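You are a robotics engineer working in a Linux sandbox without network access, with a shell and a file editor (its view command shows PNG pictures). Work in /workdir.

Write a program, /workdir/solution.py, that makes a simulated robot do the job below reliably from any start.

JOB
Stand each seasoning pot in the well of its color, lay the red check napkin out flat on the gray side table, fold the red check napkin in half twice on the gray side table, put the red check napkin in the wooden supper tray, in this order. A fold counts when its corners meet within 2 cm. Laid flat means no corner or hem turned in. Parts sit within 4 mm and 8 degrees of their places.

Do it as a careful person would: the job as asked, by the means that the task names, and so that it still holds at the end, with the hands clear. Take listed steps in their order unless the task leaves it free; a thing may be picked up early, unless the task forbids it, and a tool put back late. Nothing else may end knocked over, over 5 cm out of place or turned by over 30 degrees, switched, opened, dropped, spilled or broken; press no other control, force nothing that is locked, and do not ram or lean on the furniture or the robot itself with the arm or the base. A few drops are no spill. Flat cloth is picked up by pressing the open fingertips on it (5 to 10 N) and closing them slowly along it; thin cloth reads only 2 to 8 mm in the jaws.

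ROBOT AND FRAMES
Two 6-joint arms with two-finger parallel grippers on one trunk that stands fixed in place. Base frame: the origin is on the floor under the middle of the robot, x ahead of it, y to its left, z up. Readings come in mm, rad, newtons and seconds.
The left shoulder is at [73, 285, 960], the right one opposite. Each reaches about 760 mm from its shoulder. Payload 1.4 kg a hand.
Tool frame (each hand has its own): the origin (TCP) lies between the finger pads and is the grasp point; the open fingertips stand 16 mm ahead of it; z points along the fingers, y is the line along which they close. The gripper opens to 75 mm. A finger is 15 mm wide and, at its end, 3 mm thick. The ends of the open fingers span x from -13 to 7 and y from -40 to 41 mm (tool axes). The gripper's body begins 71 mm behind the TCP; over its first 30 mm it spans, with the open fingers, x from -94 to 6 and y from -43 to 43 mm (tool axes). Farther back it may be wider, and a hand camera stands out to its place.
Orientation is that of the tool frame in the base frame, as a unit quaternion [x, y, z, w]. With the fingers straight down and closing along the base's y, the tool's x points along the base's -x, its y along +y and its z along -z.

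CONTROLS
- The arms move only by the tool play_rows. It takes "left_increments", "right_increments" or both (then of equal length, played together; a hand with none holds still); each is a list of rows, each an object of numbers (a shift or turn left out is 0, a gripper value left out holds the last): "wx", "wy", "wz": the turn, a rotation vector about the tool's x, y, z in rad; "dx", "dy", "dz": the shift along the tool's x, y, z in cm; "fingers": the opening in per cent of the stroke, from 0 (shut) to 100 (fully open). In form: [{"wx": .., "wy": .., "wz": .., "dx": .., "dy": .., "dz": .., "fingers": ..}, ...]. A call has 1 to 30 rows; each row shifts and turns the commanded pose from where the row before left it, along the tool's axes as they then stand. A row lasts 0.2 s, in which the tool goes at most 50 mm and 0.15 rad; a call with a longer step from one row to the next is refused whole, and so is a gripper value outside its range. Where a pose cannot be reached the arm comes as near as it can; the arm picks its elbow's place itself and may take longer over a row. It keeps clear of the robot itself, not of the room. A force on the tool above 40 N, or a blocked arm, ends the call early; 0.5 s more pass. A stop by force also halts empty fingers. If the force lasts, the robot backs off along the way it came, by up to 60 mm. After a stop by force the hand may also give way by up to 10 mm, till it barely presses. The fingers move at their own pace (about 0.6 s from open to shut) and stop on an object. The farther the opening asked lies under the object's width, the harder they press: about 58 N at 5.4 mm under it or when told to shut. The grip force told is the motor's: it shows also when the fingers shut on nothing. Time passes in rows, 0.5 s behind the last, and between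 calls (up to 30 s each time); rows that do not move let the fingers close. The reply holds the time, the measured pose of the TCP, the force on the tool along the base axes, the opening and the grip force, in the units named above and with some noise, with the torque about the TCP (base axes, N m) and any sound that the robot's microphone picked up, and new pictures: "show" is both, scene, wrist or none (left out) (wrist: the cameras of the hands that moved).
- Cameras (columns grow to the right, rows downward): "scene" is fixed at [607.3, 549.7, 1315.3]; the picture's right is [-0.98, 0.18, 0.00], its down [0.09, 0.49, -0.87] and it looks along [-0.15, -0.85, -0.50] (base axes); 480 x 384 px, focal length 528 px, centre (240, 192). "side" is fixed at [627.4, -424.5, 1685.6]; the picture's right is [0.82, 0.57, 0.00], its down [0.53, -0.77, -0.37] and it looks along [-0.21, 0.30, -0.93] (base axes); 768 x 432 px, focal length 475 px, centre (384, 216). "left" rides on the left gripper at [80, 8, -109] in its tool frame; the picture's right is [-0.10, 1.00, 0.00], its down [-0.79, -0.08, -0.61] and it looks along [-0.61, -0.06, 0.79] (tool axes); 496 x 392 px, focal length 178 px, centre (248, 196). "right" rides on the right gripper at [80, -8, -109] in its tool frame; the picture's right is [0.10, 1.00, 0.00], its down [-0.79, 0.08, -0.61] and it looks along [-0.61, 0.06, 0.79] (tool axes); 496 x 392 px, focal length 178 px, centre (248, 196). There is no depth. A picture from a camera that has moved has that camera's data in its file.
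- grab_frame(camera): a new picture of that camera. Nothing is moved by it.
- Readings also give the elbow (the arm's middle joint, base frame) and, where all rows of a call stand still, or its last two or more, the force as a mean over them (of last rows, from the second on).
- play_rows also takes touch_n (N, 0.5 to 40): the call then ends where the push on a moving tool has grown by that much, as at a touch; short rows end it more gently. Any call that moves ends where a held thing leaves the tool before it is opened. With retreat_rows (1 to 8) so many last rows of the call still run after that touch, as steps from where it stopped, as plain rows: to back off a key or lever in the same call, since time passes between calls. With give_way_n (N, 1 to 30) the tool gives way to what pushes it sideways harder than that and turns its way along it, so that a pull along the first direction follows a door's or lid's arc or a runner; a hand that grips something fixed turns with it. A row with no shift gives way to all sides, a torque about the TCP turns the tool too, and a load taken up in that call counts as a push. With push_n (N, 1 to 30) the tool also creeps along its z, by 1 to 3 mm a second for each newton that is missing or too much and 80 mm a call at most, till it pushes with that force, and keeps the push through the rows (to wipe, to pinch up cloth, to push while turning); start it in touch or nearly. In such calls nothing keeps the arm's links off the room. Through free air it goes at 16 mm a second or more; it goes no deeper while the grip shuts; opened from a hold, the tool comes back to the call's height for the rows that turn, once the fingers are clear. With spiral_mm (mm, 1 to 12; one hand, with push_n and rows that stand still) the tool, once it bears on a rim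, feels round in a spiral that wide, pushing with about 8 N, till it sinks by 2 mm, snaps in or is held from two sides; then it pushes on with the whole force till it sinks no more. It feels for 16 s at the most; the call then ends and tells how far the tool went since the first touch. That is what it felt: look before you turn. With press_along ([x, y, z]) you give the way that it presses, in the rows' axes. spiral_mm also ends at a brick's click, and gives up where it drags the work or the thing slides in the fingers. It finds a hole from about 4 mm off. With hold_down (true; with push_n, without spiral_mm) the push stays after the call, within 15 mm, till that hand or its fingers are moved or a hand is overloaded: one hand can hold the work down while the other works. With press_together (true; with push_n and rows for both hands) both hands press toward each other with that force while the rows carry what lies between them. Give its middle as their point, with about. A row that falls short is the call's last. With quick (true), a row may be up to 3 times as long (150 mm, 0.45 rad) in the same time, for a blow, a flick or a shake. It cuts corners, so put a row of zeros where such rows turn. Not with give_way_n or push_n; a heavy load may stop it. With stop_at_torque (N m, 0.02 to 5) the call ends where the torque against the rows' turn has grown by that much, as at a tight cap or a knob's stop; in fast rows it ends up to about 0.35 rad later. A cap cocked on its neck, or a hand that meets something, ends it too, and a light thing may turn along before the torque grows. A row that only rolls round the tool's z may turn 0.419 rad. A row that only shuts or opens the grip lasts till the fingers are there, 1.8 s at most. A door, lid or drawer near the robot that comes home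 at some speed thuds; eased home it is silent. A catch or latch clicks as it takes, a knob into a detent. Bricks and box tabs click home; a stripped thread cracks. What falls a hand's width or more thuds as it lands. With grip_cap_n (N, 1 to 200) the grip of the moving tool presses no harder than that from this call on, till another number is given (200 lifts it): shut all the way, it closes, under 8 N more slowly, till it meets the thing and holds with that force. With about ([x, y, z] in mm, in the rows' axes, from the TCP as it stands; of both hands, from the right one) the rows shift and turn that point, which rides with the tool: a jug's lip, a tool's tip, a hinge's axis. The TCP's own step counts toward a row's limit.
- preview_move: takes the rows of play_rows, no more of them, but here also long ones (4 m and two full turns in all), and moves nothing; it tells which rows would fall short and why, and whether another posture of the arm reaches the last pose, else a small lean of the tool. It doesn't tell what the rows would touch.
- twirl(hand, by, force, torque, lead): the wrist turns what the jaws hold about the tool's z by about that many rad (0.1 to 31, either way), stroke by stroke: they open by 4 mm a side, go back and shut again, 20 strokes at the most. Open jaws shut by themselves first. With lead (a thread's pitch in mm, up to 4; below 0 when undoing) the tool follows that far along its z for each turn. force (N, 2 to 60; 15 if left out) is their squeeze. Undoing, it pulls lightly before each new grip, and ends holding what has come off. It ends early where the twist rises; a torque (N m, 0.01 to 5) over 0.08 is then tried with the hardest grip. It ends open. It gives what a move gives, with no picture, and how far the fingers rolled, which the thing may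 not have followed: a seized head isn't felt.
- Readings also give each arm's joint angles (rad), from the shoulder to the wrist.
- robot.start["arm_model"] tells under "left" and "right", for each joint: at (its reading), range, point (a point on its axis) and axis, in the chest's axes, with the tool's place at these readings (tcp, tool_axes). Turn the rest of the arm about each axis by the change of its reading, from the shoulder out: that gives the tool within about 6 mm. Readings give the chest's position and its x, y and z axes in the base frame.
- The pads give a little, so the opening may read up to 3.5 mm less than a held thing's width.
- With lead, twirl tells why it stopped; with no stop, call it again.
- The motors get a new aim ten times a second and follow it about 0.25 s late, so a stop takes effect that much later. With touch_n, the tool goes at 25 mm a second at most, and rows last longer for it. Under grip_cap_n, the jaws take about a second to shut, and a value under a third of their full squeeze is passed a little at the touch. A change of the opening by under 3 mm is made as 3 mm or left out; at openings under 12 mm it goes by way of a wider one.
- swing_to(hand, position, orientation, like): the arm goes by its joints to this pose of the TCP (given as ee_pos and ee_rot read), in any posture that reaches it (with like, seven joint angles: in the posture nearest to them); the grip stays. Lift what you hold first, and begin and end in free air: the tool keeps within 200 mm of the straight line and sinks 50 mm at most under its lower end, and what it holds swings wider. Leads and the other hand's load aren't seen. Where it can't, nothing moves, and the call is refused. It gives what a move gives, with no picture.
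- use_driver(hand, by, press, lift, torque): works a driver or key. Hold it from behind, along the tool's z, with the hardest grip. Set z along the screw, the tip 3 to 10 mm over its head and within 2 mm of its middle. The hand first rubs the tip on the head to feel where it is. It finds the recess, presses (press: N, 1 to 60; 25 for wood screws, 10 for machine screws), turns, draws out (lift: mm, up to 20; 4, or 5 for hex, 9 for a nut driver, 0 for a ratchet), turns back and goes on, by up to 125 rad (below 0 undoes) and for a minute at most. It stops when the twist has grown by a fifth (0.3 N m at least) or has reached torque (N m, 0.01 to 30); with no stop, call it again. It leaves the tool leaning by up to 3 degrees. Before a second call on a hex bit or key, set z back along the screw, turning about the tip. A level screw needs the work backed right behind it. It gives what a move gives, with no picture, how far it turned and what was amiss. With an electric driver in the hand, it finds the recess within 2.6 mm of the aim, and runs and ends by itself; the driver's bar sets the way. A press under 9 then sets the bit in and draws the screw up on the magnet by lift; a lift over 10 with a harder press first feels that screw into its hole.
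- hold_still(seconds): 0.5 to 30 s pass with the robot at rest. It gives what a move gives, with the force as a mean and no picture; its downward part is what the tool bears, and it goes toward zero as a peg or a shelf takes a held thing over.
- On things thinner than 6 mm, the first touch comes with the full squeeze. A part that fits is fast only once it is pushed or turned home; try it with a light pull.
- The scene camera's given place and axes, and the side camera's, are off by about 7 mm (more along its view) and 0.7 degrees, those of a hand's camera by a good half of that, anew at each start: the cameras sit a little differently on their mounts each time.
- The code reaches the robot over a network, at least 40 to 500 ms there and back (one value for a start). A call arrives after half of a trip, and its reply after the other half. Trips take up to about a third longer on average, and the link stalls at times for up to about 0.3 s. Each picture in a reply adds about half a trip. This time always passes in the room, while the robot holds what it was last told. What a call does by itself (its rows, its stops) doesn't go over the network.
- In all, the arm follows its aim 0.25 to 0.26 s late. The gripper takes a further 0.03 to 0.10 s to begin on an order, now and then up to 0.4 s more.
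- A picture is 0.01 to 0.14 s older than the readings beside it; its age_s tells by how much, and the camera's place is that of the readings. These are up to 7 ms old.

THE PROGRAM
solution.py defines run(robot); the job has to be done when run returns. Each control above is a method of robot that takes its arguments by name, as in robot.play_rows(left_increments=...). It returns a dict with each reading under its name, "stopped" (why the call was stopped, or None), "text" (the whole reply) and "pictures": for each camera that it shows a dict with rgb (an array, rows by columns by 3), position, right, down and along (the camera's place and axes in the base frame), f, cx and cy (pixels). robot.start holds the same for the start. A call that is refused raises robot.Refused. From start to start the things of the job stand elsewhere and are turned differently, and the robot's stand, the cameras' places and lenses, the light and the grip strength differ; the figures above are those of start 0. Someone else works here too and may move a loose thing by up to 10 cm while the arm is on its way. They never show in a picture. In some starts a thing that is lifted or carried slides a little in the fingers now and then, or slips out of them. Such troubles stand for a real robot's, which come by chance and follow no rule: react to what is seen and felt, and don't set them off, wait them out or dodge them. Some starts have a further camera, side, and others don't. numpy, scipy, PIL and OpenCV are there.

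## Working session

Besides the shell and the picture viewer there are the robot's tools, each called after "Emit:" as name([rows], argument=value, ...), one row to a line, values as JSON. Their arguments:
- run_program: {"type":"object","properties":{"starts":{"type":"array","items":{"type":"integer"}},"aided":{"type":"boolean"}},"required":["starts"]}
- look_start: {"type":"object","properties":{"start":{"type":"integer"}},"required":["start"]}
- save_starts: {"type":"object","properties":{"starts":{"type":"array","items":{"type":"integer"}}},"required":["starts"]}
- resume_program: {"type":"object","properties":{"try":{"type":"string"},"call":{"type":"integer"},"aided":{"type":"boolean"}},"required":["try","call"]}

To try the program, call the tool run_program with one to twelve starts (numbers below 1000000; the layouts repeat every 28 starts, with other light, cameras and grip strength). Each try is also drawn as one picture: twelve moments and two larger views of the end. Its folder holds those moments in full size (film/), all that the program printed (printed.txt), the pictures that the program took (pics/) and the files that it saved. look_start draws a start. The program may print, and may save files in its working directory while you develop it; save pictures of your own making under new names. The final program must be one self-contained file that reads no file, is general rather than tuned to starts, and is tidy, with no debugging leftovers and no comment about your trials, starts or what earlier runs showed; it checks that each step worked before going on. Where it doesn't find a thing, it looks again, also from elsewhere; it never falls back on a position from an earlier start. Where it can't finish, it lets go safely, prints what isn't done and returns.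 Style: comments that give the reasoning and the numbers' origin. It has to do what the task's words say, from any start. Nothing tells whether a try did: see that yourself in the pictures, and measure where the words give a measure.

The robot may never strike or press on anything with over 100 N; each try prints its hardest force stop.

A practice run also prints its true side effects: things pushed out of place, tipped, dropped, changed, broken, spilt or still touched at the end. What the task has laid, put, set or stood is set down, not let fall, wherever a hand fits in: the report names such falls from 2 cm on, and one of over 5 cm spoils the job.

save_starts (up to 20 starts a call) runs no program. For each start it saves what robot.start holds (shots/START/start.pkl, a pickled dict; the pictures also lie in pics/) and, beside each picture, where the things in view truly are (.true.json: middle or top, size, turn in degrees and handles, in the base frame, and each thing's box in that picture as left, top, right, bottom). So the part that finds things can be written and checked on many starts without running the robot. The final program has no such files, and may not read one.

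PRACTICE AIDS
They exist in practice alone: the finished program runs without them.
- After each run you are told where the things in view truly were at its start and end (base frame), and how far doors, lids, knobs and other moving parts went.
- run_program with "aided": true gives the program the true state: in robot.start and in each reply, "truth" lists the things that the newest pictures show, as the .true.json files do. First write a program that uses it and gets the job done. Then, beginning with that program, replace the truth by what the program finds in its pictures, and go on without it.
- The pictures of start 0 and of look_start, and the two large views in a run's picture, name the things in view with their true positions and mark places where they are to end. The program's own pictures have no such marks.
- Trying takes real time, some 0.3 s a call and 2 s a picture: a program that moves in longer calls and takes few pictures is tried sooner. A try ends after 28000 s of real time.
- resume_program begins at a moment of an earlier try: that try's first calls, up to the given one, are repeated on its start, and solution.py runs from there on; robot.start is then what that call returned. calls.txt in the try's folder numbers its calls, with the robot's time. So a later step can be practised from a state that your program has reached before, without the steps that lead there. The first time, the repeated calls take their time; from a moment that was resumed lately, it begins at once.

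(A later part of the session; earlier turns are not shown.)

```bash
cd /workdir; cat src/60_clothsight.py; cat src/80_fold.py
```

```text
# ---------------------------------------------------------- seeing the napkin
CHECK, CHECKS = 14.8, 20   # the napkin has 20 by 20 checks: red where two stripes cross, pink on one, white on none


def disc(pixels):
    return cv2.getStructuringElement(cv2.MORPH_ELLIPSE, (pixels, pixels))


class Sight:
    """A level region seen from above, each point in the view that looks down on it most steeply."""

    def __init__(self, views, low, high, z):
        # The two hands' views disagree by some mm, so only those of the last hand are joined.
        planes = [Map(view, low, high, z, 1.5) for view in views if view.name == views[-1].name]
        self.plane, self.xy = planes[0], planes[0].xy
        merit = np.array([cv2.erode(plane.seen, disc(5)) / (1 + (plane.lean(self.xy) ** 2).sum(2)) for plane in planes])
        best = merit.argmax(0)[None, ..., None]
        self.rgb = np.take_along_axis(np.array([plane.rgb for plane in planes]), best, 0)[0]
        self.seen = (merit.max(0) > 0).astype(np.float32)
        u, v = chroma(cv2.GaussianBlur(self.rgb, (0, 0), 0.7))
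        tinted = (u > 0.22) & (v < 0.28) & (self.seen > 0)   # wood is yellower
        closed = cv2.morphologyEx(np.pad(tinted, 20).astype(np.uint8), cv2.MORPH_CLOSE, disc(19))[20:-20, 20:-20]
        self.reddish = cv2.morphologyEx(closed, cv2.MORPH_OPEN, disc(5))
        count, labels, stats, _ = cv2.connectedComponentsWithStats(self.reddish)
        self.cloth = (labels == 1 + stats[1:, 4].argmax() if count > 1 else labels > 0).astype(np.float32)
        self.points = self.xy[self.cloth > 0]
        self.area = len(self.points) * 1.5 ** 2
        # The number of stripes at each point. Red has u near 1.3, and pink a third of that.
        red = np.percentile(u[self.cloth > 0], 88) if self.area else 1.3
        self.stripes = (np.interp(u / red, [0.06, 0.33, 0.9], [0, 1, 2]) * tinted.any() * (v < 0.35) * self.seen).astype(np.float32)
        self.patches = patches(self)
        # Raised cloth is displaced differently in each view, which breaks the checks where two of them meet.
        self.parts = [Sight([view], low, high, z) for view in views if len(views) > 1]

    def read(self, layer, xy):
        return self.plane.read(layer, np.asarray(xy)[..., :2])

    def reach(self, point, direction):
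        """How far the napkin goes on from this point."""
        return (self.read(self.cloth, point[:2] + np.arange(0, 250, 0.5)[:, None] * unit(direction[:2])) > 0.5).sum() / 2

    def shift_in(self, view, point, guess=np.zeros(3), most=13):
        """How far the cloth round `point` lies from here in another view, and how badly the two match.
        The pattern repeats after two checks, so only at a corner can it be sought more than one check from the `guess`."""
        near = Sight([view], point + guess - 60, point + guess + 60, self.plane.z)
        weight = near.seen * np.exp(-0.5 * ((near.xy - (point + guess)[:2]) ** 2).sum(2) / 25 ** 2)
        shifts = guess[:2] + np.mgrid[-most:most + 1, -most:most + 1].reshape(2, -1).T
        misfit = np.array([(weight * (near.stripes - self.read(self.stripes, near.xy - shift)) ** 2).sum()
                           for shift in shifts]) / (weight.sum() + 1e-6)
        return at(shifts[misfit < misfit.min() + 0.01].mean(0), 0), misfit.min()

    def outline(self, point, along, out):
        """Points of the napkin's outline from `point` on, 5 mm apart, until it turns off by 35 degrees."""
        offsets = [0.0] * 5
        for s in range(5, 300, 5):
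            across = offsets[-1] + np.arange(-12, 13)
            inside = self.read(self.cloth, point + s * along + across[:, None] * out) > 0.5
            offset = across[0] + inside.sum()
            if not inside[:3].all() or inside[-3:].any() or abs(offset - offsets[-5]) > 17:
                break
            offsets.append(offset)
        return point + 5 * np.arange(len(offsets) - 4)[:, None] * along + np.array(offsets[4:])[:, None] * out


def junctions(sight):
    """Places where a red, a white and two pink checks meet, and the direction to the red one."""
    step = sight.plane.step
    grid = np.mgrid[-7:8, -7:8].transpose(1, 2, 0) * step
    window = (np.linalg.norm(grid, axis=2) < 10.6).astype(np.float32)
    window /= window.sum()
    level = sight.stripes - 1
    angles = np.arange(0, 360, 10)
    misfit = []
    for angle in angles:
        pattern = np.tanh(grid @ rot_z(np.radians(angle - 45))[:2, :2] / 2.5).mean(2).astype(np.float32)
        misfit.append((window * pattern ** 2).sum() - 2 * cv2.filter2D(level, -1, window * pattern))
    misfit = np.array(misfit) + cv2.filter2D(level ** 2, -1, window)
    least = misfit.min(0)
    i, j = np.nonzero((least < 0.14) & (least == cv2.erode(least, disc(11))))
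    # Places and directions between the samples come from weighted means round each minimum.
    weight = np.exp(-misfit / 0.03).astype(np.float32)
    sums = [cv2.blur(layer, (5, 5))[i, j] for layer in
            (weight.sum(0), weight.sum(0)[..., None] * sight.xy, np.tensordot(weight, circle(36), (0, 0)))]
    places, reds = sums[1] / sums[0][:, None], unit(sums[2])
    # At a hem the table passes for a white check, but not for a pink one.
    across = 8 * reds[:, ::-1] * [-1, 1]
    true = np.minimum(sight.read(sight.stripes, places + across), sight.read(sight.stripes, places - across)) > 0.45
    return places[true], reds[true]


STEPS = np.array([[1, 0], [0, 1], [-1, 0], [0, -1]])


def linked(places, reds):
    """Which junctions are neighbours. Only the sides of whole checks count, so that a link
    does not jump from one layer of cloth to another that happens to lie alike."""
    way = places[None] - places[:, None]
    along = unit(way)
    slant = (along * reds[:, None]).sum(2)
    mirrored = reds[:, None] - 2 * slant[..., None] * along   # a neighbour's red check is the mirror image
    links = ((abs(np.linalg.norm(way, axis=2) - CHECK) < 4.5) & (abs(abs(slant) - 0.69) < 0.23)
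             & ((mirrored * reds[None]).sum(2) > 0.9))
    links = (links & links.T).astype(np.float32)
    diagonal = (links @ links == 2) & ~np.eye(len(places), dtype=bool)
    return (links > 0) & (diagonal.astype(np.float32) @ links > 0)


class Patch:
    """A piece of the napkin whose checks can be followed without a break. `nodes` holds, for each
    junction's column and row, its place and the directions of rising columns and rows there.
    `hems` holds, for each of the STEPS, the junctions in the last line before a hem."""

    def __init__(self, sight, places, reds, links, seed, taken):
        self.nodes = {}
        queue = [((0, 0), seed)]
        for index, k in queue:
            if index not in self.nodes and not taken[k]:
                axes = rot_z(np.radians(bearing(reds[k]) - bearing((-1.0) ** np.array(index))))[:2, :2].T
                self.nodes[index], taken[k] = (places[k], axes), True
                queue += [(tuple(index + STEPS[(STEPS @ axes @ (places[j] - places[k])).argmax()]), j)
                          for j in np.flatnonzero(links[k])]
        self.hems = []
        for out in STEPS:
            last = [index for index in self.nodes if tuple(index + out) not in self.nodes
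                    and abs(self.hem_depth(sight, index, out) - CHECK) < 4.5]
            lines = [out @ index for index in last]
            self.hems.append([index for index in last if out @ index == max(lines, key=lines.count)])

    def lines(self):
        """For each of the STEPS, how many of them lead to the last line of junctions."""
        return np.array([out @ hem[0] if hem else max(out @ index for index in self.nodes)
                         for out, hem in zip(STEPS, self.hems)])

    def frame(self, heading):
        """The middle's column and row, and the step that leads towards `heading`."""
        lines = self.lines()
        middle = (lines[:2] - lines[2:]) / 2
        return middle, STEPS[(STEPS @ self.around(middle, 5)[1] @ towards(heading)[:2]).argmax()]

    def steps_across(self, step):
        """The number of steps from the first line of junctions to the last one."""
        return self.lines()[STEPS @ step != 0].sum()

    def around(self, index, reach=2.0):
        """The place at this column and row, which need not be whole, and the steps to the next ones."""
        offsets = np.array(list(self.nodes)) - index
        weight = 1 / (1 + ((offsets / reach) ** 2).sum(1, keepdims=True)) ** 2
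        places = np.array([place for place, _ in self.nodes.values()])
        fit = np.linalg.lstsq(weight * np.c_[np.ones(len(offsets)), offsets], weight * places, rcond=None)[0]
        return fit[0], fit[1:]

    def shows(self, sight, index, out):
        """Whether there is cloth at this column and row, unlike the table farther `out`. Of all checks the pink
        ones differ least from the table, by 0.22, and the table differs from itself by up to 0.12."""
        point, steps = self.around(index)
        grid = np.mgrid[-1:2:2, -1:2:2].reshape(2, -1).T * 0.75
        here, beyond = (np.log(1 + sight.read(sight.rgb, p + grid).mean(0)) for p in (point, point + 18 * unit(out @ steps)))
        return np.linalg.norm(here - beyond) > 0.16

    def hem_depth(self, sight, index, out):
        """How far beyond a junction, in the grid's direction `out`, the checks end on the bare table; or 0."""
        place, axes = self.nodes[index]
        red = (-1.0) ** np.array(index)   # towards the stripes
        along = (red * (out == 0)) @ axes
        depths = np.arange(3, 28.0)
        lines = place + depths[:, None, None] * (out @ axes) + CHECK / 2 * np.array([[-1], [0.7], [1], [1.3]]) * along
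        stripes = sight.read(sight.stripes, lines)
        plain, striped, level = stripes[:, 0], stripes[:, 1:].mean(1), 1 + (red @ out > 0)
        if (sight.read(sight.seen, lines).min() < 0.9 or max(striped[-7:].mean(), plain[-7:].mean()) > 0.25
                or abs(striped[:7].mean() - level) > 0.5 or abs(plain[:7].mean() - level + 1) > 0.45):
            return 0
        return depths[3] + (striped[3:] > 0.4 * striped[2:7].mean()).sum() - 0.5


def patches(sight):
    """All patches, the largest first."""
    places, reds = junctions(sight)
    links = linked(places, reds)
    taken = ~links.any(1)
    found = [Patch(sight, places, reds, links, seed, taken) for seed in np.argsort(-links.sum(1)) if not taken[seed]]
    return sorted(found, key=lambda patch: -len(patch.nodes))


def lies_flat(sight):
    """All checks have to show, the outermost ones too: a corner or hem that is turned in leaves bare table there."""
    patch = sight.patches[0] if sight.patches else None
    if not patch or len(patch.nodes) < 345 or any(patch.steps_across(step) != CHECKS - 2 for step in STEPS[:2]):
        return False
    middle, half = patch.frame(0)[0], (CHECKS - 1) / 2
    return all(patch.shows(sight, middle + half * out + s * along, out)
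               for out, along in zip(STEPS, np.roll(STEPS, 1, 0)) for s in np.linspace(-half, half, CHECKS))


# --------------------------------------------------------- folding the napkin
# A pinch would leave the end that is carried over curled. So that end is slid over the table's edge,
# where the fingers can take it by its faces.
OVERHANG = 22.0
INSET = 22.0              # of the fingers from the corners
SCOOP_OPENING = 70.0
# The ways of the fingertips (x, height, tilt of the fingers towards the robot). Going up, they draw the
# far end within reach. Going down, x counts from that end, and the last stretch is steep, so that
# the lower half is not dragged along.
FOLD_RISE = ((-256, 60, -15), (-260, 158, -5), (-232, 138, 0))
FOLD_DESCENT = ((-100, 88, 15), (-60, 52, 28), (-40, 26, 35), (-35, 6, 35))
INNER_GAIN = 8.0          # the inner of two layers has the shorter way round the crease
FAR_END = -88.0


class Sheet:
    """The upper layer of the flat or once folded napkin, when it lies lengthwise to the robot."""

    def __init__(self, sight):
        self.sight, self.patch = sight, sight.patches[0]
        (self.middle, self.left), (_, self.ahead) = self.patch.frame(90), self.patch.frame(0)
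        self.half_width = self.patch.steps_across(self.left) / 2 + 1
        self.heading = bearing(self.ahead @ self.patch.around(self.middle, 5)[1])

    def abreast(self, depth, inset):
        """A point for each hand, this deep in from the near end and this far from its side."""
        return {hand: at(self.patch.around(self.middle + (depth / CHECK - CHECKS / 2) * self.ahead
                                           + sign * (self.half_width - inset / CHECK) * self.left)[0], CLOTH_Z)
                for hand, sign in SIDE.items()}


def slide_to_edge(rig, sheet):
    """Lay the near end over the table's edge, where both hands can fold it best."""
    centre, plans = sum(sheet.abreast(0, 40).values()) / 2, []
    for y in (313, 335, 352) if sheet.half_width > 7 else (300, 340, 380):
        edges = {hand: place(rig.room, [TABLE_FRONT - OVERHANG, y + sign * (CHECK * sheet.half_width - INSET), CLOTH_Z])
                 for hand, sign in SIDE.items()}
        folding = plan_fold(rig, edges)
        sliding = folding and slide_way(rig, sheet.abreast(65, INSET), centre, np.degrees(rig.room[2]) - sheet.heading,
                                        sum(edges.values()) / 2)
        plans.append(sliding and (folding[0] + sliding[0], sliding[1]))
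    LOG('OP slide', within(rig.room, centre), sheet.heading)
    way = cheapest(plans)
    return way and slide(rig, way)


def abreast(rig, points, tilt, care):
    return Station(points, rot_z(rig.room[2]) @ rot_y(np.radians(tilt)) @ rot_z(np.pi / 2), care)


def carrying(rig, origins, way):
    """Stations along this way, which counts from each hand's origin on the table."""
    return [abreast(rig, {hand: at(p, CLOTH_Z + z) + x * towards(np.degrees(rig.room[2])) for hand, p in origins.items()},
                    tilt, 2 + 4 * ramp(z, 60, 20)) for x, z, tilt in way]


def on_line(rig, points, x):
    return {hand: place(rig.room, [x, within(rig.room, p)[1], CLOTH_Z]) for hand, p in points.items()}


def scoop_point(rig, edge, tilt, x, z, opening):
    """The point between the fingertips when the outer one is at this x and z from the cloth's edge."""
    t = np.radians(-tilt)
    return edge + rot_z(rig.room[2]) @ [x + opening / 2 * np.cos(t), 0, z + opening / 2 * np.sin(t)]


def fold_stations(rig, points, push):
    return carrying(rig, on_line(rig, points, push), FOLD_RISE) + carrying(rig, on_line(rig, points, FAR_END), FOLD_DESCENT)


def plan_fold(rig, edges):
    """The cost, the fingers' tilt, how far they push the end back before they shut, and their orientations.
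    Where the table is close to the trunk, the wrists have room for little tilt only."""
    for tilt, push in ((-28, 0), (-21, 0), (-21, 10), (-15, 12), (-12, 20)):
        ends = [abreast(rig, {hand: scoop_point(rig, p, tilt, x, z, opening) for hand, p in edges.items()}, tilt, 3000)
                for x, z, opening in ((3, -15, SCOOP_OPENING), (17 + push, 3, 0))]
        plan = plan_way(rig, ends + fold_stations(rig, edges, push), 40)
        if plan and plan[0] < 400:
            return plan[0] + 3 * (tilt + 28 + push), tilt, push, {hand: R for hand, (_, R) in plan[1][0].items()}
    return None


def scoop(rig, sight, edges, tilt, push, turns):
    """Pass the outer fingers under the overhanging end, lift it on them and shut. True if both hands hold it."""
    ahead, edges, error = towards(np.degrees(rig.room[2])), dict(edges), dict.fromkeys(SIDE, 0)
    low = -min(17, SCOOP_OPENING * np.sin(np.radians(-tilt)) - 1)
    first = -5 + low * np.tan(np.radians(tilt))

    def pose(hand, x, z, opening=SCOOP_OPENING):
        return tip_pose(scoop_point(rig, edges[hand], tilt, x, z, opening) + error[hand], turns[hand])

    for hand in SIDE:
        rig.travel(hand, pose(hand, first - 4, 50), opening=SCOOP_OPENING)
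        shift, misfit = sight.shift_in(rig.look(hand), edges[hand] + 45 * ahead)
        LOG('   close', hand, shift[:2], round(misfit, 2))
        edges[hand] = edges[hand] + (misfit < 0.25) * (shift @ ahead) * ahead   # the slanting view misjudges the rest
        rig.go({hand: [pose(hand, first - 4, 8), pose(hand, first - 3, low)]}, step=10)
        rig.settle(hand, pose(hand, first, low), 1.2)
        error[hand] = rig.goal(hand)[0] - pose(hand, first, low)[0]
    DEBUG_SYM(rig, 'low')
    rig.move({hand: [pose(hand, first + 10, low), pose(hand, first + 17 + push, 5)] for hand in SIDE}, step=5)
    DEBUG_SYM(rig, 'up')
    for opening in (45, 25, 10, 0):
        rig.move({hand: [pose(hand, first + 17 + push, 5, opening)] for hand in SIDE}, step=5, opening=opening)
    work_fingers(rig, SIDE, 0, 5)
    DEBUG_SYM(rig, 'shut')
    return all(holds_cloth(rig, hand) for hand in SIDE)


def far_end(rig, sheet):
    """Where each hand has to go to meet the far end. Each looks for itself, which cancels most of its errors."""
    ends, tips = sheet.abreast(CHECK * CHECKS, INSET), on_line(rig, {hand: tip(rig, hand) for hand in SIDE}, FAR_END)
    for hand in SIDE:
        shift, misfit = sheet.sight.shift_in(rig.look(hand), ends[hand], tips[hand] - ends[hand], 28)
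        LOG('   far', hand, within(rig.room, ends[hand] + shift), misfit)
        ends[hand] = ends[hand] + shift if misfit < 0.2 else tips[hand]
    # The hands keep their distance.
    aside = np.mean([within(rig.room, ends[hand])[1] - within(rig.room, tips[hand])[1] for hand in SIDE])
    return {hand: place(rig.room, [within(rig.room, ends[hand])[0], within(rig.room, tips[hand])[1] + aside, CLOTH_Z]) for hand in SIDE}


def fold(rig, sheet):
    """Carry the near end over to the far one, or first bring it to where it can be taken."""
    edges = sheet.abreast(0, INSET)
    plan = all(-9 < TABLE_FRONT - OVERHANG - within(rig.room, p)[0] < 13 for p in edges.values()) and plan_fold(rig, edges)
    if not plan:
        return slide_to_edge(rig, sheet)
    LOG('OP fold', [within(rig.room, p)[:2].round().tolist() for p in edges.values()], sheet.half_width, plan and (round(plan[0]), plan[1:3], [ANGLES(R) for R in plan[3].values()]))
    way = scoop(rig, sheet.sight, edges, *plan[1:])
    tips = {hand: tip(rig, hand) for hand in SIDE}
    way = way and held_way(rig, fold_stations(rig, tips, plan[2]), 20)
    if not way:
        LOG('OP undo')
        let_go(rig, SIDE, 30)
        return False
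    follow(rig, way[:len(FOLD_RISE)], step=12)
    DEBUG_SYM(rig, 'apex')
    short = INNER_GAIN * (sheet.half_width < 7) * towards(np.degrees(rig.room[2]))
    ends = {hand: point - short for hand, point in far_end(rig, sheet).items()}
    way = held_way(rig, carrying(rig, ends, FOLD_DESCENT), 20) or way[len(FOLD_RISE):]
    follow(rig, way[:-1], step=10)
    DEBUG_SYM(rig, 'over')
    errors = {hand: way[-2][hand][0] - rig.tool(hand)[0] for hand in SIDE}
    LOG('   errors', errors, [ANGLES(R) for p, R in way[-1].values()])
    follow(rig, [{hand: (p + errors[hand], R) for hand, (p, R) in way[-1].items()}], step=6)
    DEBUG_SYM(rig, 'down')
    let_go(rig, SIDE, 14)
    return True


STRIP_MIDDLE = (-112, 340)


def turn_strip(rig, sight):
    """Bring the once folded napkin's length in line with the table's depth, by its leading corners."""
    patch = sight.patches[0]
    middle, left = patch.frame(90)
    centre, steps = patch.around(middle, 5)
    lengthwise = left if patch.steps_across(left) > 13 else -patch.frame(0)[1]
    line = bearing(lengthwise @ steps) % 360
    LOG('OP turn', round(line))
    return swivel(rig, sight, [line + 45, line + 25], at(centre, CLOTH_Z), 180 + np.degrees(rig.room[2]) - line,
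                  place(rig.room, at(STRIP_MIDDLE, CLOTH_Z)))


def to_tray(rig, sight, bite=35.0):
    """Take the folded napkin by the middle of the crease on its right side, and draw it over the rim into the tray.
    It stays low, so that its layers keep their hold on each other."""
    hand, patch, opening = "right", sight.patches[0], bite + 10
    middle, right = patch.frame(-90)
    out, centre = unit(at(right @ patch.around(middle, 3)[1], 0)), at(sight.points.mean(0), CLOTH_Z + 1)
    start = centre + (sight.reach(centre, out) - bite + opening / 2) * out
    (x, y, _), first = within(rig.cal.tray, start), bearing(out) - np.degrees(rig.cal.tray[2])
    # Each step has x, y, height, the way that the crease faces and the fingers' tilt.
    steps = [(x + 5, y - 5, 12, first, 12), (x + 60, y - 10, 12, -45, 20), (BAY[0] - 15, 205, 12, -45, 25), (BAY[0] + 5, 180, 15, -70, 25)]
    steps += [(BAY[0], y, z, -90, tilt) for y, z, tilt in ((155, 24, 25), (125, 34, 25), (70, 34, 25), (0, 26, 25), (-50, 18, 18), (-66, 12, 18))]
    stations = [Station({hand: place(rig.cal.tray, [x, y, CLOTH_Z + z])},
                        rot_z(np.radians(heading) + rig.cal.tray[2]) @ rot_y(np.radians(tilt)) @ rot_z(np.pi / 2), 5)
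                for x, y, z, heading, tilt in steps]
    plan = plan_way(rig, [Station({hand: start}, rot_z(np.radians(bearing(out) + 90)), 100, {hand: 50 * UP})] + stations, opening)
    LOG('OP tray', x, y, first, plan and (round(plan[0]), [ANGLES(p[hand][1]) for p in plan[1]]))
    if not plan:
        return False
    R = plan[1][0][hand][1]
    rig.travel(hand, tip_pose(start + 70 * UP, R), opening=opening)
    touch(rig, hand, start, R, opening, 6)
    work_fingers(rig, [hand], 0, 8, 6)
    LOG('   w', rig.opening(hand))
    if holds_cloth(rig, hand):
        follow(rig, plan[1][1:], step=12)
    let_go(rig, [hand], 24)
    return True
```

```bash
cd /workdir; cat dev/states.py dev/ops.py dev/mv.py dev/sights.py dev/devtools.py; ls runs | tail -30; ls runs/118_start112; ls runs/118_start112/views | head -20
```

```text
# usage: states.py run[,run] starts [scale] : orthophotos of all NAP-tagged hand views
from lib import *
import re,os
ims=[];lab=[];cols=0;rowsl=[]
pat=sys.argv[4] if len(sys.argv)>4 else '.'
for s in sys.argv[2].split(','):
    d=f'/workdir/runs/{sys.argv[1]}_start{s}';row=[]
    for l in open(d+'/log.txt'):
        m=re.match(r'NAP (\S+) view (\d+)',l)
        if not m or not re.search(pat,m.group(1)): continue
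        f=glob.glob(f'{d}/views/{int(m.group(2)):03d}_*.pkl')[0]
        if 'scene' in f or 'side' in f: continue
        n=int(m.group(2));vs=[load_view(g) for k in range(n-(3 if int(sys.argv[1])>41 else 2),n+1) for g in glob.glob(f'{d}/views/{k:03d}_[rl]*.pkl')]
        t=vs[0].d['tray'];res=1/float(sys.argv[3])
        X,Y=np.meshgrid(np.arange(t[0]+170,t[0]-290,-res),np.arange(t[1]+530,t[1]+100,-res),indexing='ij');Q=np.stack([X,Y,0*X+742],-1)
        w=np.array([(sample(v.free,v.project(Q))>.99)*(unit(v.camera[0]-Q)[...,2]+.01)/np.linalg.norm(v.camera[0]-Q,axis=2) for v in vs])
        I=np.array([sample(v.image,v.project(Q)) for v in vs]);im=np.take_along_axis(I,w.argmax(0)[None,...,None],0)[0]
        im=bgr(im*200/np.percentile(im[...,0],97)).copy()
        nn=vs[-1].truth.get('red check napkin')
        for i,c in enumerate(nn['own_corners'] if nn else []):
            u,v=int((t[1]+530-c[1])/res),int((t[0]+170-c[0]-3)/res);cv2.circle(im,(u,v),2,(0,255,0),-1);cv2.putText(im,str(i),(u+3,v),0,.4,(0,255,0))
        row.append((im,f'{s} {m.group(1)}'))
    rowsl.append(row)
cols=max(map(len,rowsl))
if len(rowsl)==1 or cols<3:
    flat=[x for r in rowsl for x in r];mont([x[0] for x in flat],cols=min(len(flat),int(1700/flat[0][0].shape[1])),labels=[x[1] for x in flat])
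else:
    for r in rowsl: r+=[(np.zeros_like(rowsl[0][0][0]),'')]*(cols-len(r))
    mont([x[0] for r in rowsl for x in r],cols=cols,labels=[x[1] for r in rowsl for x in r])
# ops.py run start:op ... : log lines and pictures of single operations
from lib import *
ims=[];lab=[]
for a in sys.argv[2:]:
    s,op=a.split(':');op=int(op);d=f'/workdir/runs/{sys.argv[1]}_start{s}';L=open(d+'/log.txt').read().split('\n')
    i=[k for k,l in enumerate(L) if l.startswith(f'NAP op{op} ')][0];j=([k for k,l in enumerate(L) if l.startswith(f'NAP op{op+1} ')]+[len(L)-1])[0]
    print('==',a);n0=int(L[i].split()[3]);n1=int(L[j].split()[3]) if L[j] else 999
    for l in L[i+1:j]:
        l=re.sub(r' +',' ',l);l=re.sub(r"tilts.*| 't'.*| t \d.*|view \d+|sides.*|hand would fall short: |\(1 is at the shoulder\)|the arm ",'',l)
        if not re.match(' patches| close',l): print(l[:105])
    for f in sorted(glob.glob(d+'/views/*scene.pkl')):
        if n0<int(f.split('/')[-1][:3])<n1:
            v=load_view(f);c=v.project(np.array(v.truth['red check napkin']['centre'],float)).astype(int);im=np.pad(bgr(v.image*1.2),((130,130),(130,130),(0,0)))[c[1]+10:c[1]+230,c[0]+20:c[0]+240];ims.append(cv2.resize(im,(330,330)));lab.append(a)
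mont(ims,cols=4,labels=lab)
# mv.py run:view[,view] ... : montage of saved views (cropped), 4 per row
import cv2,numpy as np,pickle,glob,sys,os
ims=[];S=float(os.environ.get('S',1));N=int(os.environ.get('N',4))
for a in sys.argv[1:]:
    r,vs=a.split(':'); r=glob.glob(f'/workdir/runs/{r}*')[0]; fs=sorted(glob.glob(r+'/views/*'))
    for v in vs.split(','):
        f=fs[int(v)-1 if int(v)>0 else int(v)]; d=pickle.load(open(f,'rb')); im=d['picture']['rgb'][...,::-1]
        im=im[20:320,78:418] if d['name'] in('left','right') else im[70:370,100:440]
        im=cv2.resize(np.ascontiguousarray(im),None,fx=S,fy=S,interpolation=cv2.INTER_CUBIC); cv2.putText(im,os.path.basename(r)[:3]+' '+os.path.basename(f)[:-4],(3,12),0,.45,(0,255,255)); ims.append(im)
while len(ims)%N and len(ims)>N: ims.append(0*ims[0])
cv2.imwrite('/workdir/v.png',np.vstack([np.hstack(ims[i:i+N]) for i in range(0,len(ims),N)]))
# sights(runs, pattern): yields (tag, Sight, truth, tray) of logged surveys
from lib import *
import os
def surveys(runs, pat='.', cond=lambda n: True):
    for d in sum([sorted(glob.glob(f'/workdir/runs/{r}*')) for r in runs], []):
        if not os.path.exists(d + '/log.txt'): continue
        for l in open(d + '/log.txt'):
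            m = re.match(r'NAP (\S+) view (\d+)', l)
            if not m or not re.search(pat, m.group(1)): continue
            n = int(m.group(2)); fs = [g for k in range(n - 3, n + 1) for g in glob.glob(f'{d}/views/{k:03d}_[rl]*.pkl')]
            if len(fs) < 4 or 'left' not in fs[0] or any('left' in f for f in fs[1:]): continue
            last = load_view(fs[-1]); nn = last.truth.get('red check napkin')
            if not nn or not cond(nn): continue
            vs = [load_view(f) for f in fs[:-1]] + [last]; t = last.d['tray']
            S = Sight(vs, place(t, [-290, 100, 0]), place(t, [WALLS[0], 520, 0]), CLOTH_Z - 1); S.tray = t; S.views = vs
            yield os.path.basename(d).replace('_start', '_') + ' ' + m.group(1), S, nn


# ---- development only
import pickle, time, os, json
np.set_printoptions(precision=1, suppress=True, linewidth=170)
T0 = time.time()
def save_cal(rig): pickle.dump((rig.cal.state, rig.cal.cov, rig.fixed), open('cal.pkl', 'wb'))
import re
START = int(re.search(r'start(\d+)', os.getcwd()).group(1))
CAL_RUN = None
def dev_rig(robot):
    if robot.start['t'] == 0:
        rig = Rig(robot); rig.calibrate(); save_cal(rig)
        pickle.dump((rig.cal.state, rig.cal.cov, rig.fixed), open(f'/workdir/cache/{START}.pkl', 'wb'))
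        return rig
    state, cov, fixed = pickle.load(open(f'/workdir/runs/{CAL_RUN}_start{START}/cal.pkl' if CAL_RUN else f'/workdir/cache/{START}.pkl', 'rb'))
    robot.start['pictures'] = {n: None for n in fixed}
    rig = Rig(robot); rig.cal.state, rig.cal.cov = state, cov; rig.room = rig.cal.tray.copy()
    rig.pots = {c: well_top(rig, c) for c in COLOURS}
    return rig
_look = Rig.look
_n = [0]
def _dev_look(self, name):
    g = self.robot.grab_frame(camera=name)
    view = View(name, g['pictures'][name], self.reading)
    self.cal.pose_view(view)
    if name in SIDE: view.hide_hand(view.tool, view.opening)
    _n[0] += 1; LAST_TRUTH[0] = g.get('truth')
    os.makedirs('views', exist_ok=True)
    pickle.dump(dict(name=name, picture=g['pictures'][name], reading={k: v for k, v in self.reading.items() if k not in ('pictures', 'truth', 'arm_model')}, camera=view.camera, tool=getattr(view, 'tool', None),
                     tools={h: self.tool(h) for h in SIDE}, truth=g.get('truth'), tray=self.cal.tray.copy()), open(f'views/{_n[0]:03d}_{name}.pkl', 'wb'))
    return view
Rig.look = _dev_look
_logf = open('log.txt', 'a')
def LOG(*a): print(*a, file=_logf, flush=True)
def ANGLES(R):
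    d = R @ [0, 1, 0]; return int(round(np.degrees(np.arctan2(-d[0], d[1])))), int(round(np.degrees(np.arccos(-R[2, 2]))))
def DEBUG_HOVER(rig, colour, hover, foot):
    v = rig.look('right'); T = {t['name']: t for t in LAST_TRUTH[0] or [] if 'centre' in t}
    if colour + ' seasoning pot' in T and 'wooden supper tray' in T:
        W = np.array(T['wooden supper tray']['centre'][:2]) + WELLS[COLOURS.index(colour), :2]; P = T[colour + ' seasoning pot']
        p, R = rig.tool('right')
        LOG('hover', colour, 'true off', np.array(P['centre']) - at(W, 797.5), 'tilt', P['tilt'], 'tray', rig.cal.tray[:2] - T['wooden supper tray']['centre'][:2])
LAST_TRUTH = [None]
_play = Rig.play
def _dev_play(self, rows, **o):
    r = _play(self, rows, **o)
    if r: LOG('   STOP', list(rows), r[:90], self.reading['t'])
    if re.search('short|reach|itself|other', self.reading['text']): LOG('   TEXT', [l[:200] for l in self.reading['text'].split('\n') if re.search('short|reach|itself|other', l)])
    snd = [l for l in self.reading['text'].split('\n') if 'sound' in l or 'heard' in l or 'thud' in l]
    if snd: LOG('   SOUND', snd, self.reading['t'])
    return r
Rig.play = _dev_play
100_start108
101_start108
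102_start108
103_start108
104_start108
105_start108
106_start108
107_start108
108_start108
109_start108
110_start108
111_start108
112_start108
113_start108
114_start108
115_start108
116_start108
117_start108
118_start112
118_start113
118_start114
118_start115
118_start116
118_start117
118_start118
118_start119
118_start120
118_start121
118_start122
118_start123
cal.pkl
calls.txt
film
film.png
log.txt
pics
printed.txt
solution.py
views
001_right.pkl
002_right.pkl
003_right.pkl
004_right.pkl
005_right.pkl
006_left.pkl
007_left.pkl
008_left.pkl
009_left.pkl
010_left.pkl
011_right.pkl
012_right.pkl
013_right.pkl
014_right.pkl
015_right.pkl
016_right.pkl
017_right.pkl
018_right.pkl
019_right.pkl
020_right.pkl
```

```bash
cd /workdir; python3 dev/states.py 118 112,114,121,123 0.3 'op' ; for s in 112 114 121 123; do echo == $s; grep -E "^OP|^STATE" runs/118_start$s/log.txt | cut -c1-90 | awk '/^STATE/{printf "\n%d %s %s%s%s | ", n++, $3,$4,$5,$6; next}{printf "%s ", $0}'; echo; done
```

```text
== 112

0 0.19 [8,6,6] | OP heap -126 80 313 [[-28.0, 437.0], [3.0, 280.0]] 
1 0.23 [27,25,4] | OP hem -15 273 313 [[-172.0, 210.0], [-112.0, 333.0]] 
2 0.61 [118,54,14] | OP wide 97 381 313 [[-8.0, 406.0], [-194.0, 396.0]] 
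3 0.59 [196,8,1] | OP swivel -111 95 406 
4 0.61 [165,32,4] | OP swivel -23 26 393 
5 0.65 [164,52] | OP hem 3 409 313 [[52.0, 264.0], [40.0, 409.0]] 
6 0.72 [254] | OP swivel -177 -95 430 
7 0.76 [268] | OP wide 91 382 313 [[3.0, 460.0], [-183.0, 453.0]] OP miss 
8 0.74 [236,6] | OP hem 95 242 313 [[-99.0, 468.0], [-187.0, 461.0]] 
9 0.4 [48,13,12] | OP hem 95 291 313 [[-11.0, 389.0], [-152.0, 370.0]] 
10 0.47 [134,8] | OP wide 86 340 313 [[59.0, 362.0], [-119.0, 379.0]] 
11 0.72 [267,4] | OP swivel 162 -75 591 
12 0.72 [246] | OP wide 90 341 313 [[0.0, 449.0], [-163.0, 438.0]] 
13 0.25 [12,10,6] | OP fetch 
14 0.29 [53,4] | OP heap 136 58 313 [[-65.0, 358.0], [-158.0, 289.0]] 
15 0.27 [8,4,4] | 
== 114

0 0.21 [9,8,4] | OP heap 156 70 313 [[59.0, 410.0], [16.0, 278.0]] 
1 0.28 [37,6,4] | OP hem -46 320 313 [[-177.0, 230.0], [-87.0, 338.0]] 
2 0.35 [42,24,4] | OP swivel 125 -38 287 
3 0.39 [40,22,7] | OP hem 87 276 313 [[-18.0, 458.0], [-163.0, 470.0]] 
4 0.58 [168,4] | OP swivel 146 -59 416 
5 0.55 [162,17] | OP hem 104 405 313 [[-60.0, 452.0], [-197.0, 419.0]] 
6 0.51 [174] | OP hem -104 402 313 [[-166.0, 260.0], [-24.0, 230.0]] 
7 0.43 [80,4,4] | OP hem 105 330 313 [[17.0, 435.0], [-133.0, 418.0]] 
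8 0.53 [152,6,4] | OP wide 72 349 313 [[66.0, 368.0], [-82.0, 434.0]] 
9 0.66 [178,53] | OP wide 99 374 313 [[40.0, 345.0], [-150.0, 357.0]] 
10 0.52 [135,18,4] | OP wide 105 227 313 [[15.0, 386.0], [-144.0, 355.0]] 
11 0.52 [99,6,4] | OP swivel -138 -95 330 
12 0.56 [140,4,4] | OP swivel 127 -40 325 
13 0.58 [125,62] | OP wide 92 382 313 [[-16.0, 456.0], [-202.0, 450.0]] 
14 0.51 [123,30,4] | 
== 121

0 0.24 [20,10,4] | OP heap -173 83 313 [[-14.0, 410.0], [11.0, 246.0]] 
1 0.46 [111,30] | OP wide 34 323 313 [[-29.0, 273.0], [-127.0, 432.0]] 
2 0.82 [281] | OP swivel -71 74 590 
3 0.71 [238] | OP swivel -40 43 583 
4 0.66 [203,4,1] | OP swivel -40 43 586 
5 0.74 [254,4] | OP wide -1 428 313 [[37.0, 235.0], [36.0, 400.0]] 
6 0.88 [315] | OP swivel -77 80 578 
7 0.7 [216,6,4] | OP wide 53 568 313 [[-8.0, 363.0], [-157.0, 471.0]] 
8 0.9 [319,8] | OP swivel -177 -95 597 
9 0.91 [335] | OP wide 91 593 313 [[-9.0, 452.0], [-197.0, 446.0]] 
10 0.66 [186,27] | OP hem 70 357 313 [[46.0, 380.0], [-105.0, 420.0]] 
11 0.46 [123] | OP wide 90 374 313 [[48.0, 368.0], [-131.0, 368.0]] 
12 0.56 [142,27,6] | OP swivel -94 95 438 
13 0.5 [77,36,18] | OP hem 66 237 313 [[44.0, 368.0], [-55.0, 410.0]] 
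14 0.35 [74,25] | OP swivel 127 -40 316 
15 0.47 [121,9,8] | OP hem 88 355 313 [[-17.0, 422.0], [-163.0, 429.0]] 
16 0.52 [137,10,6] | OP hem 64 313 313 [[0.0, 381.0], [-99.0, 432.0]] 
17 0.51 [166,6] | 
== 123

0 0.23 [11,6,6] | OP heap 166 84 313 [[-38.0, 376.0], [-15.0, 210.0]] 
1 0.24 [18,9,4] | OP heap -66 99 313 [[-164.0, 393.0], [-169.0, 194.0]] 
2 0.49 [144,4,4] | OP hem -55 379 313 [[-168.0, 193.0], [-38.0, 279.0]] 
3 0.72 [209,37] | OP wide -7 328 313 [[47.0, 254.0], [47.0, 415.0]] 
4 0.84 [268,4] | OP wide 92 433 313 [[10.0, 434.0], [-181.0, 435.0]] OP miss 
5 0.81 [259] | OP hem 95 344 313 [[-72.0, 448.0], [-201.0, 438.0]] 
6 0.46 [85,23,4] | OP swivel 157 -70 275 
7 0.46 [117,4,4] | OP heap 95 72 313 [[-94.0, 371.0], [-14.0, 250.0]] 
8 0.39 [119,7] | OP hem -48 341 313 [[-98.0, 225.0], [-28.0, 284.0]] 
9 0.69 [247] | OP swivel -173 -95 592 
10 0.71 [269] | OP swivel 106 -19 593 
11 0.72 [271] | OP wide 88 590 313 [[3.0, 453.0], [-189.0, 462.0]] 
12 0.53 [138,4] | OP hem -101 346 313 [[-138.0, 281.0], [14.0, 252.0]] 
13 0.52 [80,57,4] | OP wide 109 375 313 [[-27.0, 405.0], [-198.0, 371.0]] 
14 0.53 [136,25,4] | 
```

View /workdir/v.png

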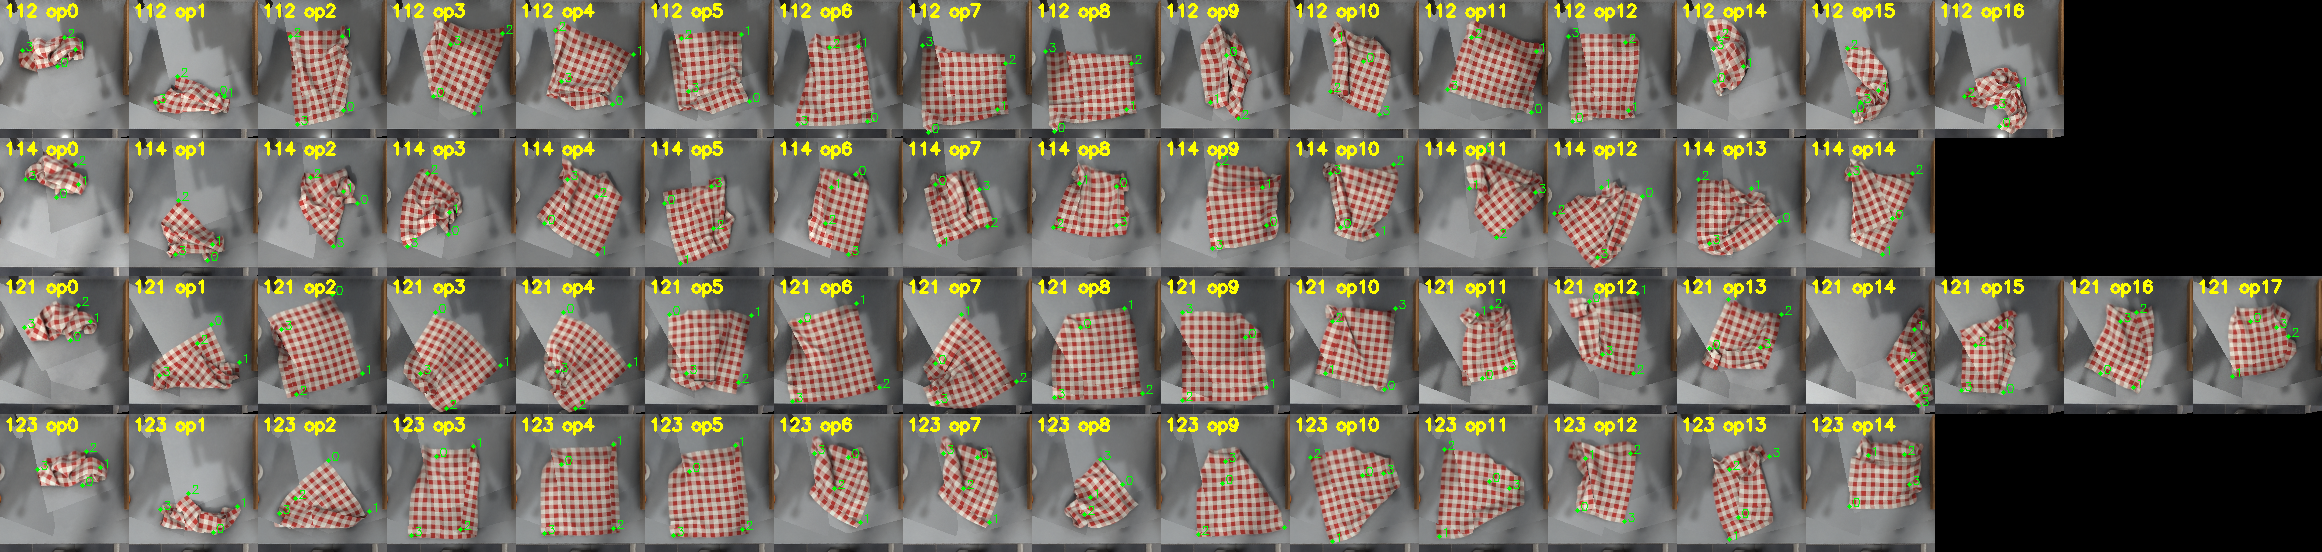

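```bash
cd /workdir; python3 dev/ops.py 118 121:9 123:11 112:12 114:9 114:13 121:7 | cut -c1-150
```

```text
== 121:9
STATE open 0.91 [335]
 options [(723, 91, np.True_), (640, 90, np.True_), (529, 91, np.True_), (494, -179, np.True_), (456, 92,
OP wide 91 593 313 [[-9.0, 452.0], [-197.0, 446.0]]
 pressed left [-195.6 446.6] (-88, 12) [-0.5 1.3 -3.2] 
 pinched [-0.4 3.2 -1.3] w 2.1
 pressed right [-12.2 449.8] (91, 28) [ 0.2 -0.3 -6.1] 
 pinched [-4.6 -0.4 -2.5] w 1.7
 taut 202 186 2.1 1.7
NAP taut  [[-98, 224, 815], [-145, 402, 838], [-115, 399, 1028], [-102, 209, 1025]] 0.13 1064.0 
NAP low  [[-213, 213, 741], [-161, 408, 755], [15, 382, 744], [34, 204, 741]] 0.63 777.0 
== 123:11
STATE open 0.72 [271]
 options [(720, 88, np.True_), (718, 88, np.True_), (507, 86, np.True_), (495, 88, np.True_), (433, 87, n
OP wide 88 590 313 [[3.0, 453.0], [-189.0, 462.0]]
 pressed left [-187.7 456. ] (-93, 12) [-0.1 0.6 -3.5] 
 pinched [0.3 0.7 0.4] w 2.0
 pressed right [ -5.8 457.3] (88, 47) [1.5 3.9 5.4] 
 pinched [0.4 1.4 7. ] w 2.0
 taut 196 185 2.0 2.0
NAP taut  [[-94, 362, 864], [-124, 383, 1031], [-106, 228, 1022], [-156, 299, 809]] 0.14 1067.0 
NAP low  [[-152, 427, 741], [17, 367, 742], [31, 227, 740], [-222, 292, 743]] 0.52 783.0 
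== 112:12
STATE open 0.72 [246]
 options [(471, 90, np.True_), (457, 92, np.True_), (374, 1, np.False_), (374, 1, np.False_), (358, 2, np
OP wide 90 341 313 [[0.0, 449.0], [-163.0, 438.0]]
 pressed left [-164. 429.3] (-86, 20) [-0.2 0.7 -3.1] 
 pinched [-0.9 1. 0.4] w 1.8
 pressed right [ 0.7 456.2] (64, 47) [5.8 4.4 1.5] 
 pinched [5.4 5. 1.9] w 0.7
 STOP ['left', 'right'] stopped in row 4 (right hand): the held thing left the tool; the commanded pose i
 taut 169 169 1.8 0.4
NAP taut  [[-134, 423, 1001], [-136, 339, 845], [-52, 413, 741], [-144, 444, 847]] 0.12 1056.0 
TROUBLE the napkin has slipped
NAP op14  [[-104, 405, 741], [-56, 307, 747], [41, 391, 742], [6, 408, 741]] 0.25 806.0 
STATE open 0.25 [12, 10, 6]
 options [] best -inf whim 15
OP fetch
 plans [1, 0]
 pressed right [-57.9 343.8] (0, 21) [1.8 0.1 2. ] 
 pinched [-0.9 -1.4 2.5] w 0.0
 pressed right [-57.9 343.8] (0, 21) [ 2.2 -0.3 -0.4] 
 pinched [ 1. -1.4 2.9] w 2.2
NAP op15  [[-204, 370, 741], [-136, 287, 742], [6, 389, 752], [-174, 347, 741]] 0.29 785.0 
STATE open 0.29 [53, 4]
 options [(174, 136, False), (88, 12, False), (87, 19, False), (85, 6, False), (84, 11, False), (84, 8, F
OP heap 136 58 313 [[-65.0, 358.0], [-158.0, 289.0]]
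 pressed left [-64.6 358. ] (-39, 29) [ 2.9 -3.1 -2.4] 
 pinched [ 2.6 -2.4 -1.8] w 1.8
 pressed right [-158.2 288.8] (-10, 46) [ 5.2 3.8 -2.2] 
 pinched [ 3. 4.8 -1. ] w 4.0
 taut 111 103 1.8 4.0
NAP taut  [[-198, 287, 975], [-107, 242, 982], [-121, 399, 1010], [-134, 321, 1010]] 0.17 1080.0 
NAP low  [[-221, 307, 741], [-125, 248, 743], [-155, 413, 741], [-188, 327, 742]] 0.22 800.0 
NAP op16  [[-254, 315, 742], [-119, 249, 743], [-153, 431, 750], [-192, 328, 741]] 0.27 784.0 
STATE open 0.27 [8, 4, 4]
== 114:9
STATE open 0.66 [178, 53]
 options [(381, -168, np.False_), (381, -168, np.False_), (357, 99, np.True_), (353, 97, np.False_), (344
OP wide 99 374 313 [[40.0, 345.0], [-150.0, 357.0]]
 pressed left [-151.3 354.8] (-94, 12) [ 0.4 0.5 -3.2] 
 pinched [ 0.5 1. -0.2] w 2.2
 pressed right [ 39.8 345.3] (87, 46) [2.4 4. 1.9] 
 pinched [0.6 2.7 2.8] w 2.2
 taut 202 190 2.2 2.2
NAP taut  [[-139, 337, 891], [-100, 218, 846], [-97, 227, 1036], [-123, 385, 1043]] 0.13 1077.0 
NAP low  [[-135, 366, 750], [-160, 239, 741], [33, 227, 740], [25, 392, 745]] 0.45 789.0 
== 114:13
STATE open 0.58 [125, 62]
 options [(512, 92, np.True_), (501, 92, np.True_), (466, 90, np.False_), (462, 91, np.False_), (399, 94,
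OP wide 92 382 313 [[-16.0, 456.0], [-202.0, 450.0]]
 pressed left [-202. 441.8] (-88, 12) [ 0.4 0.3 -3.9] 
 pinched [0.7 0.9 0. ] w 2.5
 pressed right [-22.3 459.8] (92, 46) [1.9 4.9 3.3] 
 pinched [0.6 4.8 4.8] w 1.7
 taut 194 180 2.5 2.0
NAP taut  [[-130, 241, 915], [-115, 263, 804], [-96, 233, 1029], [-95, 400, 1050]] 0.13 1070.0 
NAP low  [[-112, 254, 743], [-230, 287, 741], [50, 222, 740], [51, 396, 757]] 0.49 774.0 
== 121:7
STATE open 0.7 [216, 6, 4]
 options [(657, -52, np.True_), (651, 53, np.True_), (634, -53, np.True_), (583, 53, np.True_), (534, 51,
OP wide 53 568 313 [[-8.0, 363.0], [-157.0, 471.0]]
 pressed left [-154.6 467.9] (54, 11) [-0.5 -0.3 -3.6] 
 pinched [-0.4 -0.6 -0.2] w 1.1
 pressed right [ -9.9 361.1] (53, 12) [-0.6 -0.3 -6.3] 
 pinched [-4.6 1. -4.1] w 2.3
 taut 205 191 1.1 2.3
NAP taut  [[-108, 379, 999], [-91, 218, 1051], [-157, 168, 795], [-123, 452, 777]] 0.14 1064.0 
NAP low  [[-5, 373, 741], [55, 221, 755], [-227, 164, 741], [-248, 457, 743]] 0.9 769.0 
```

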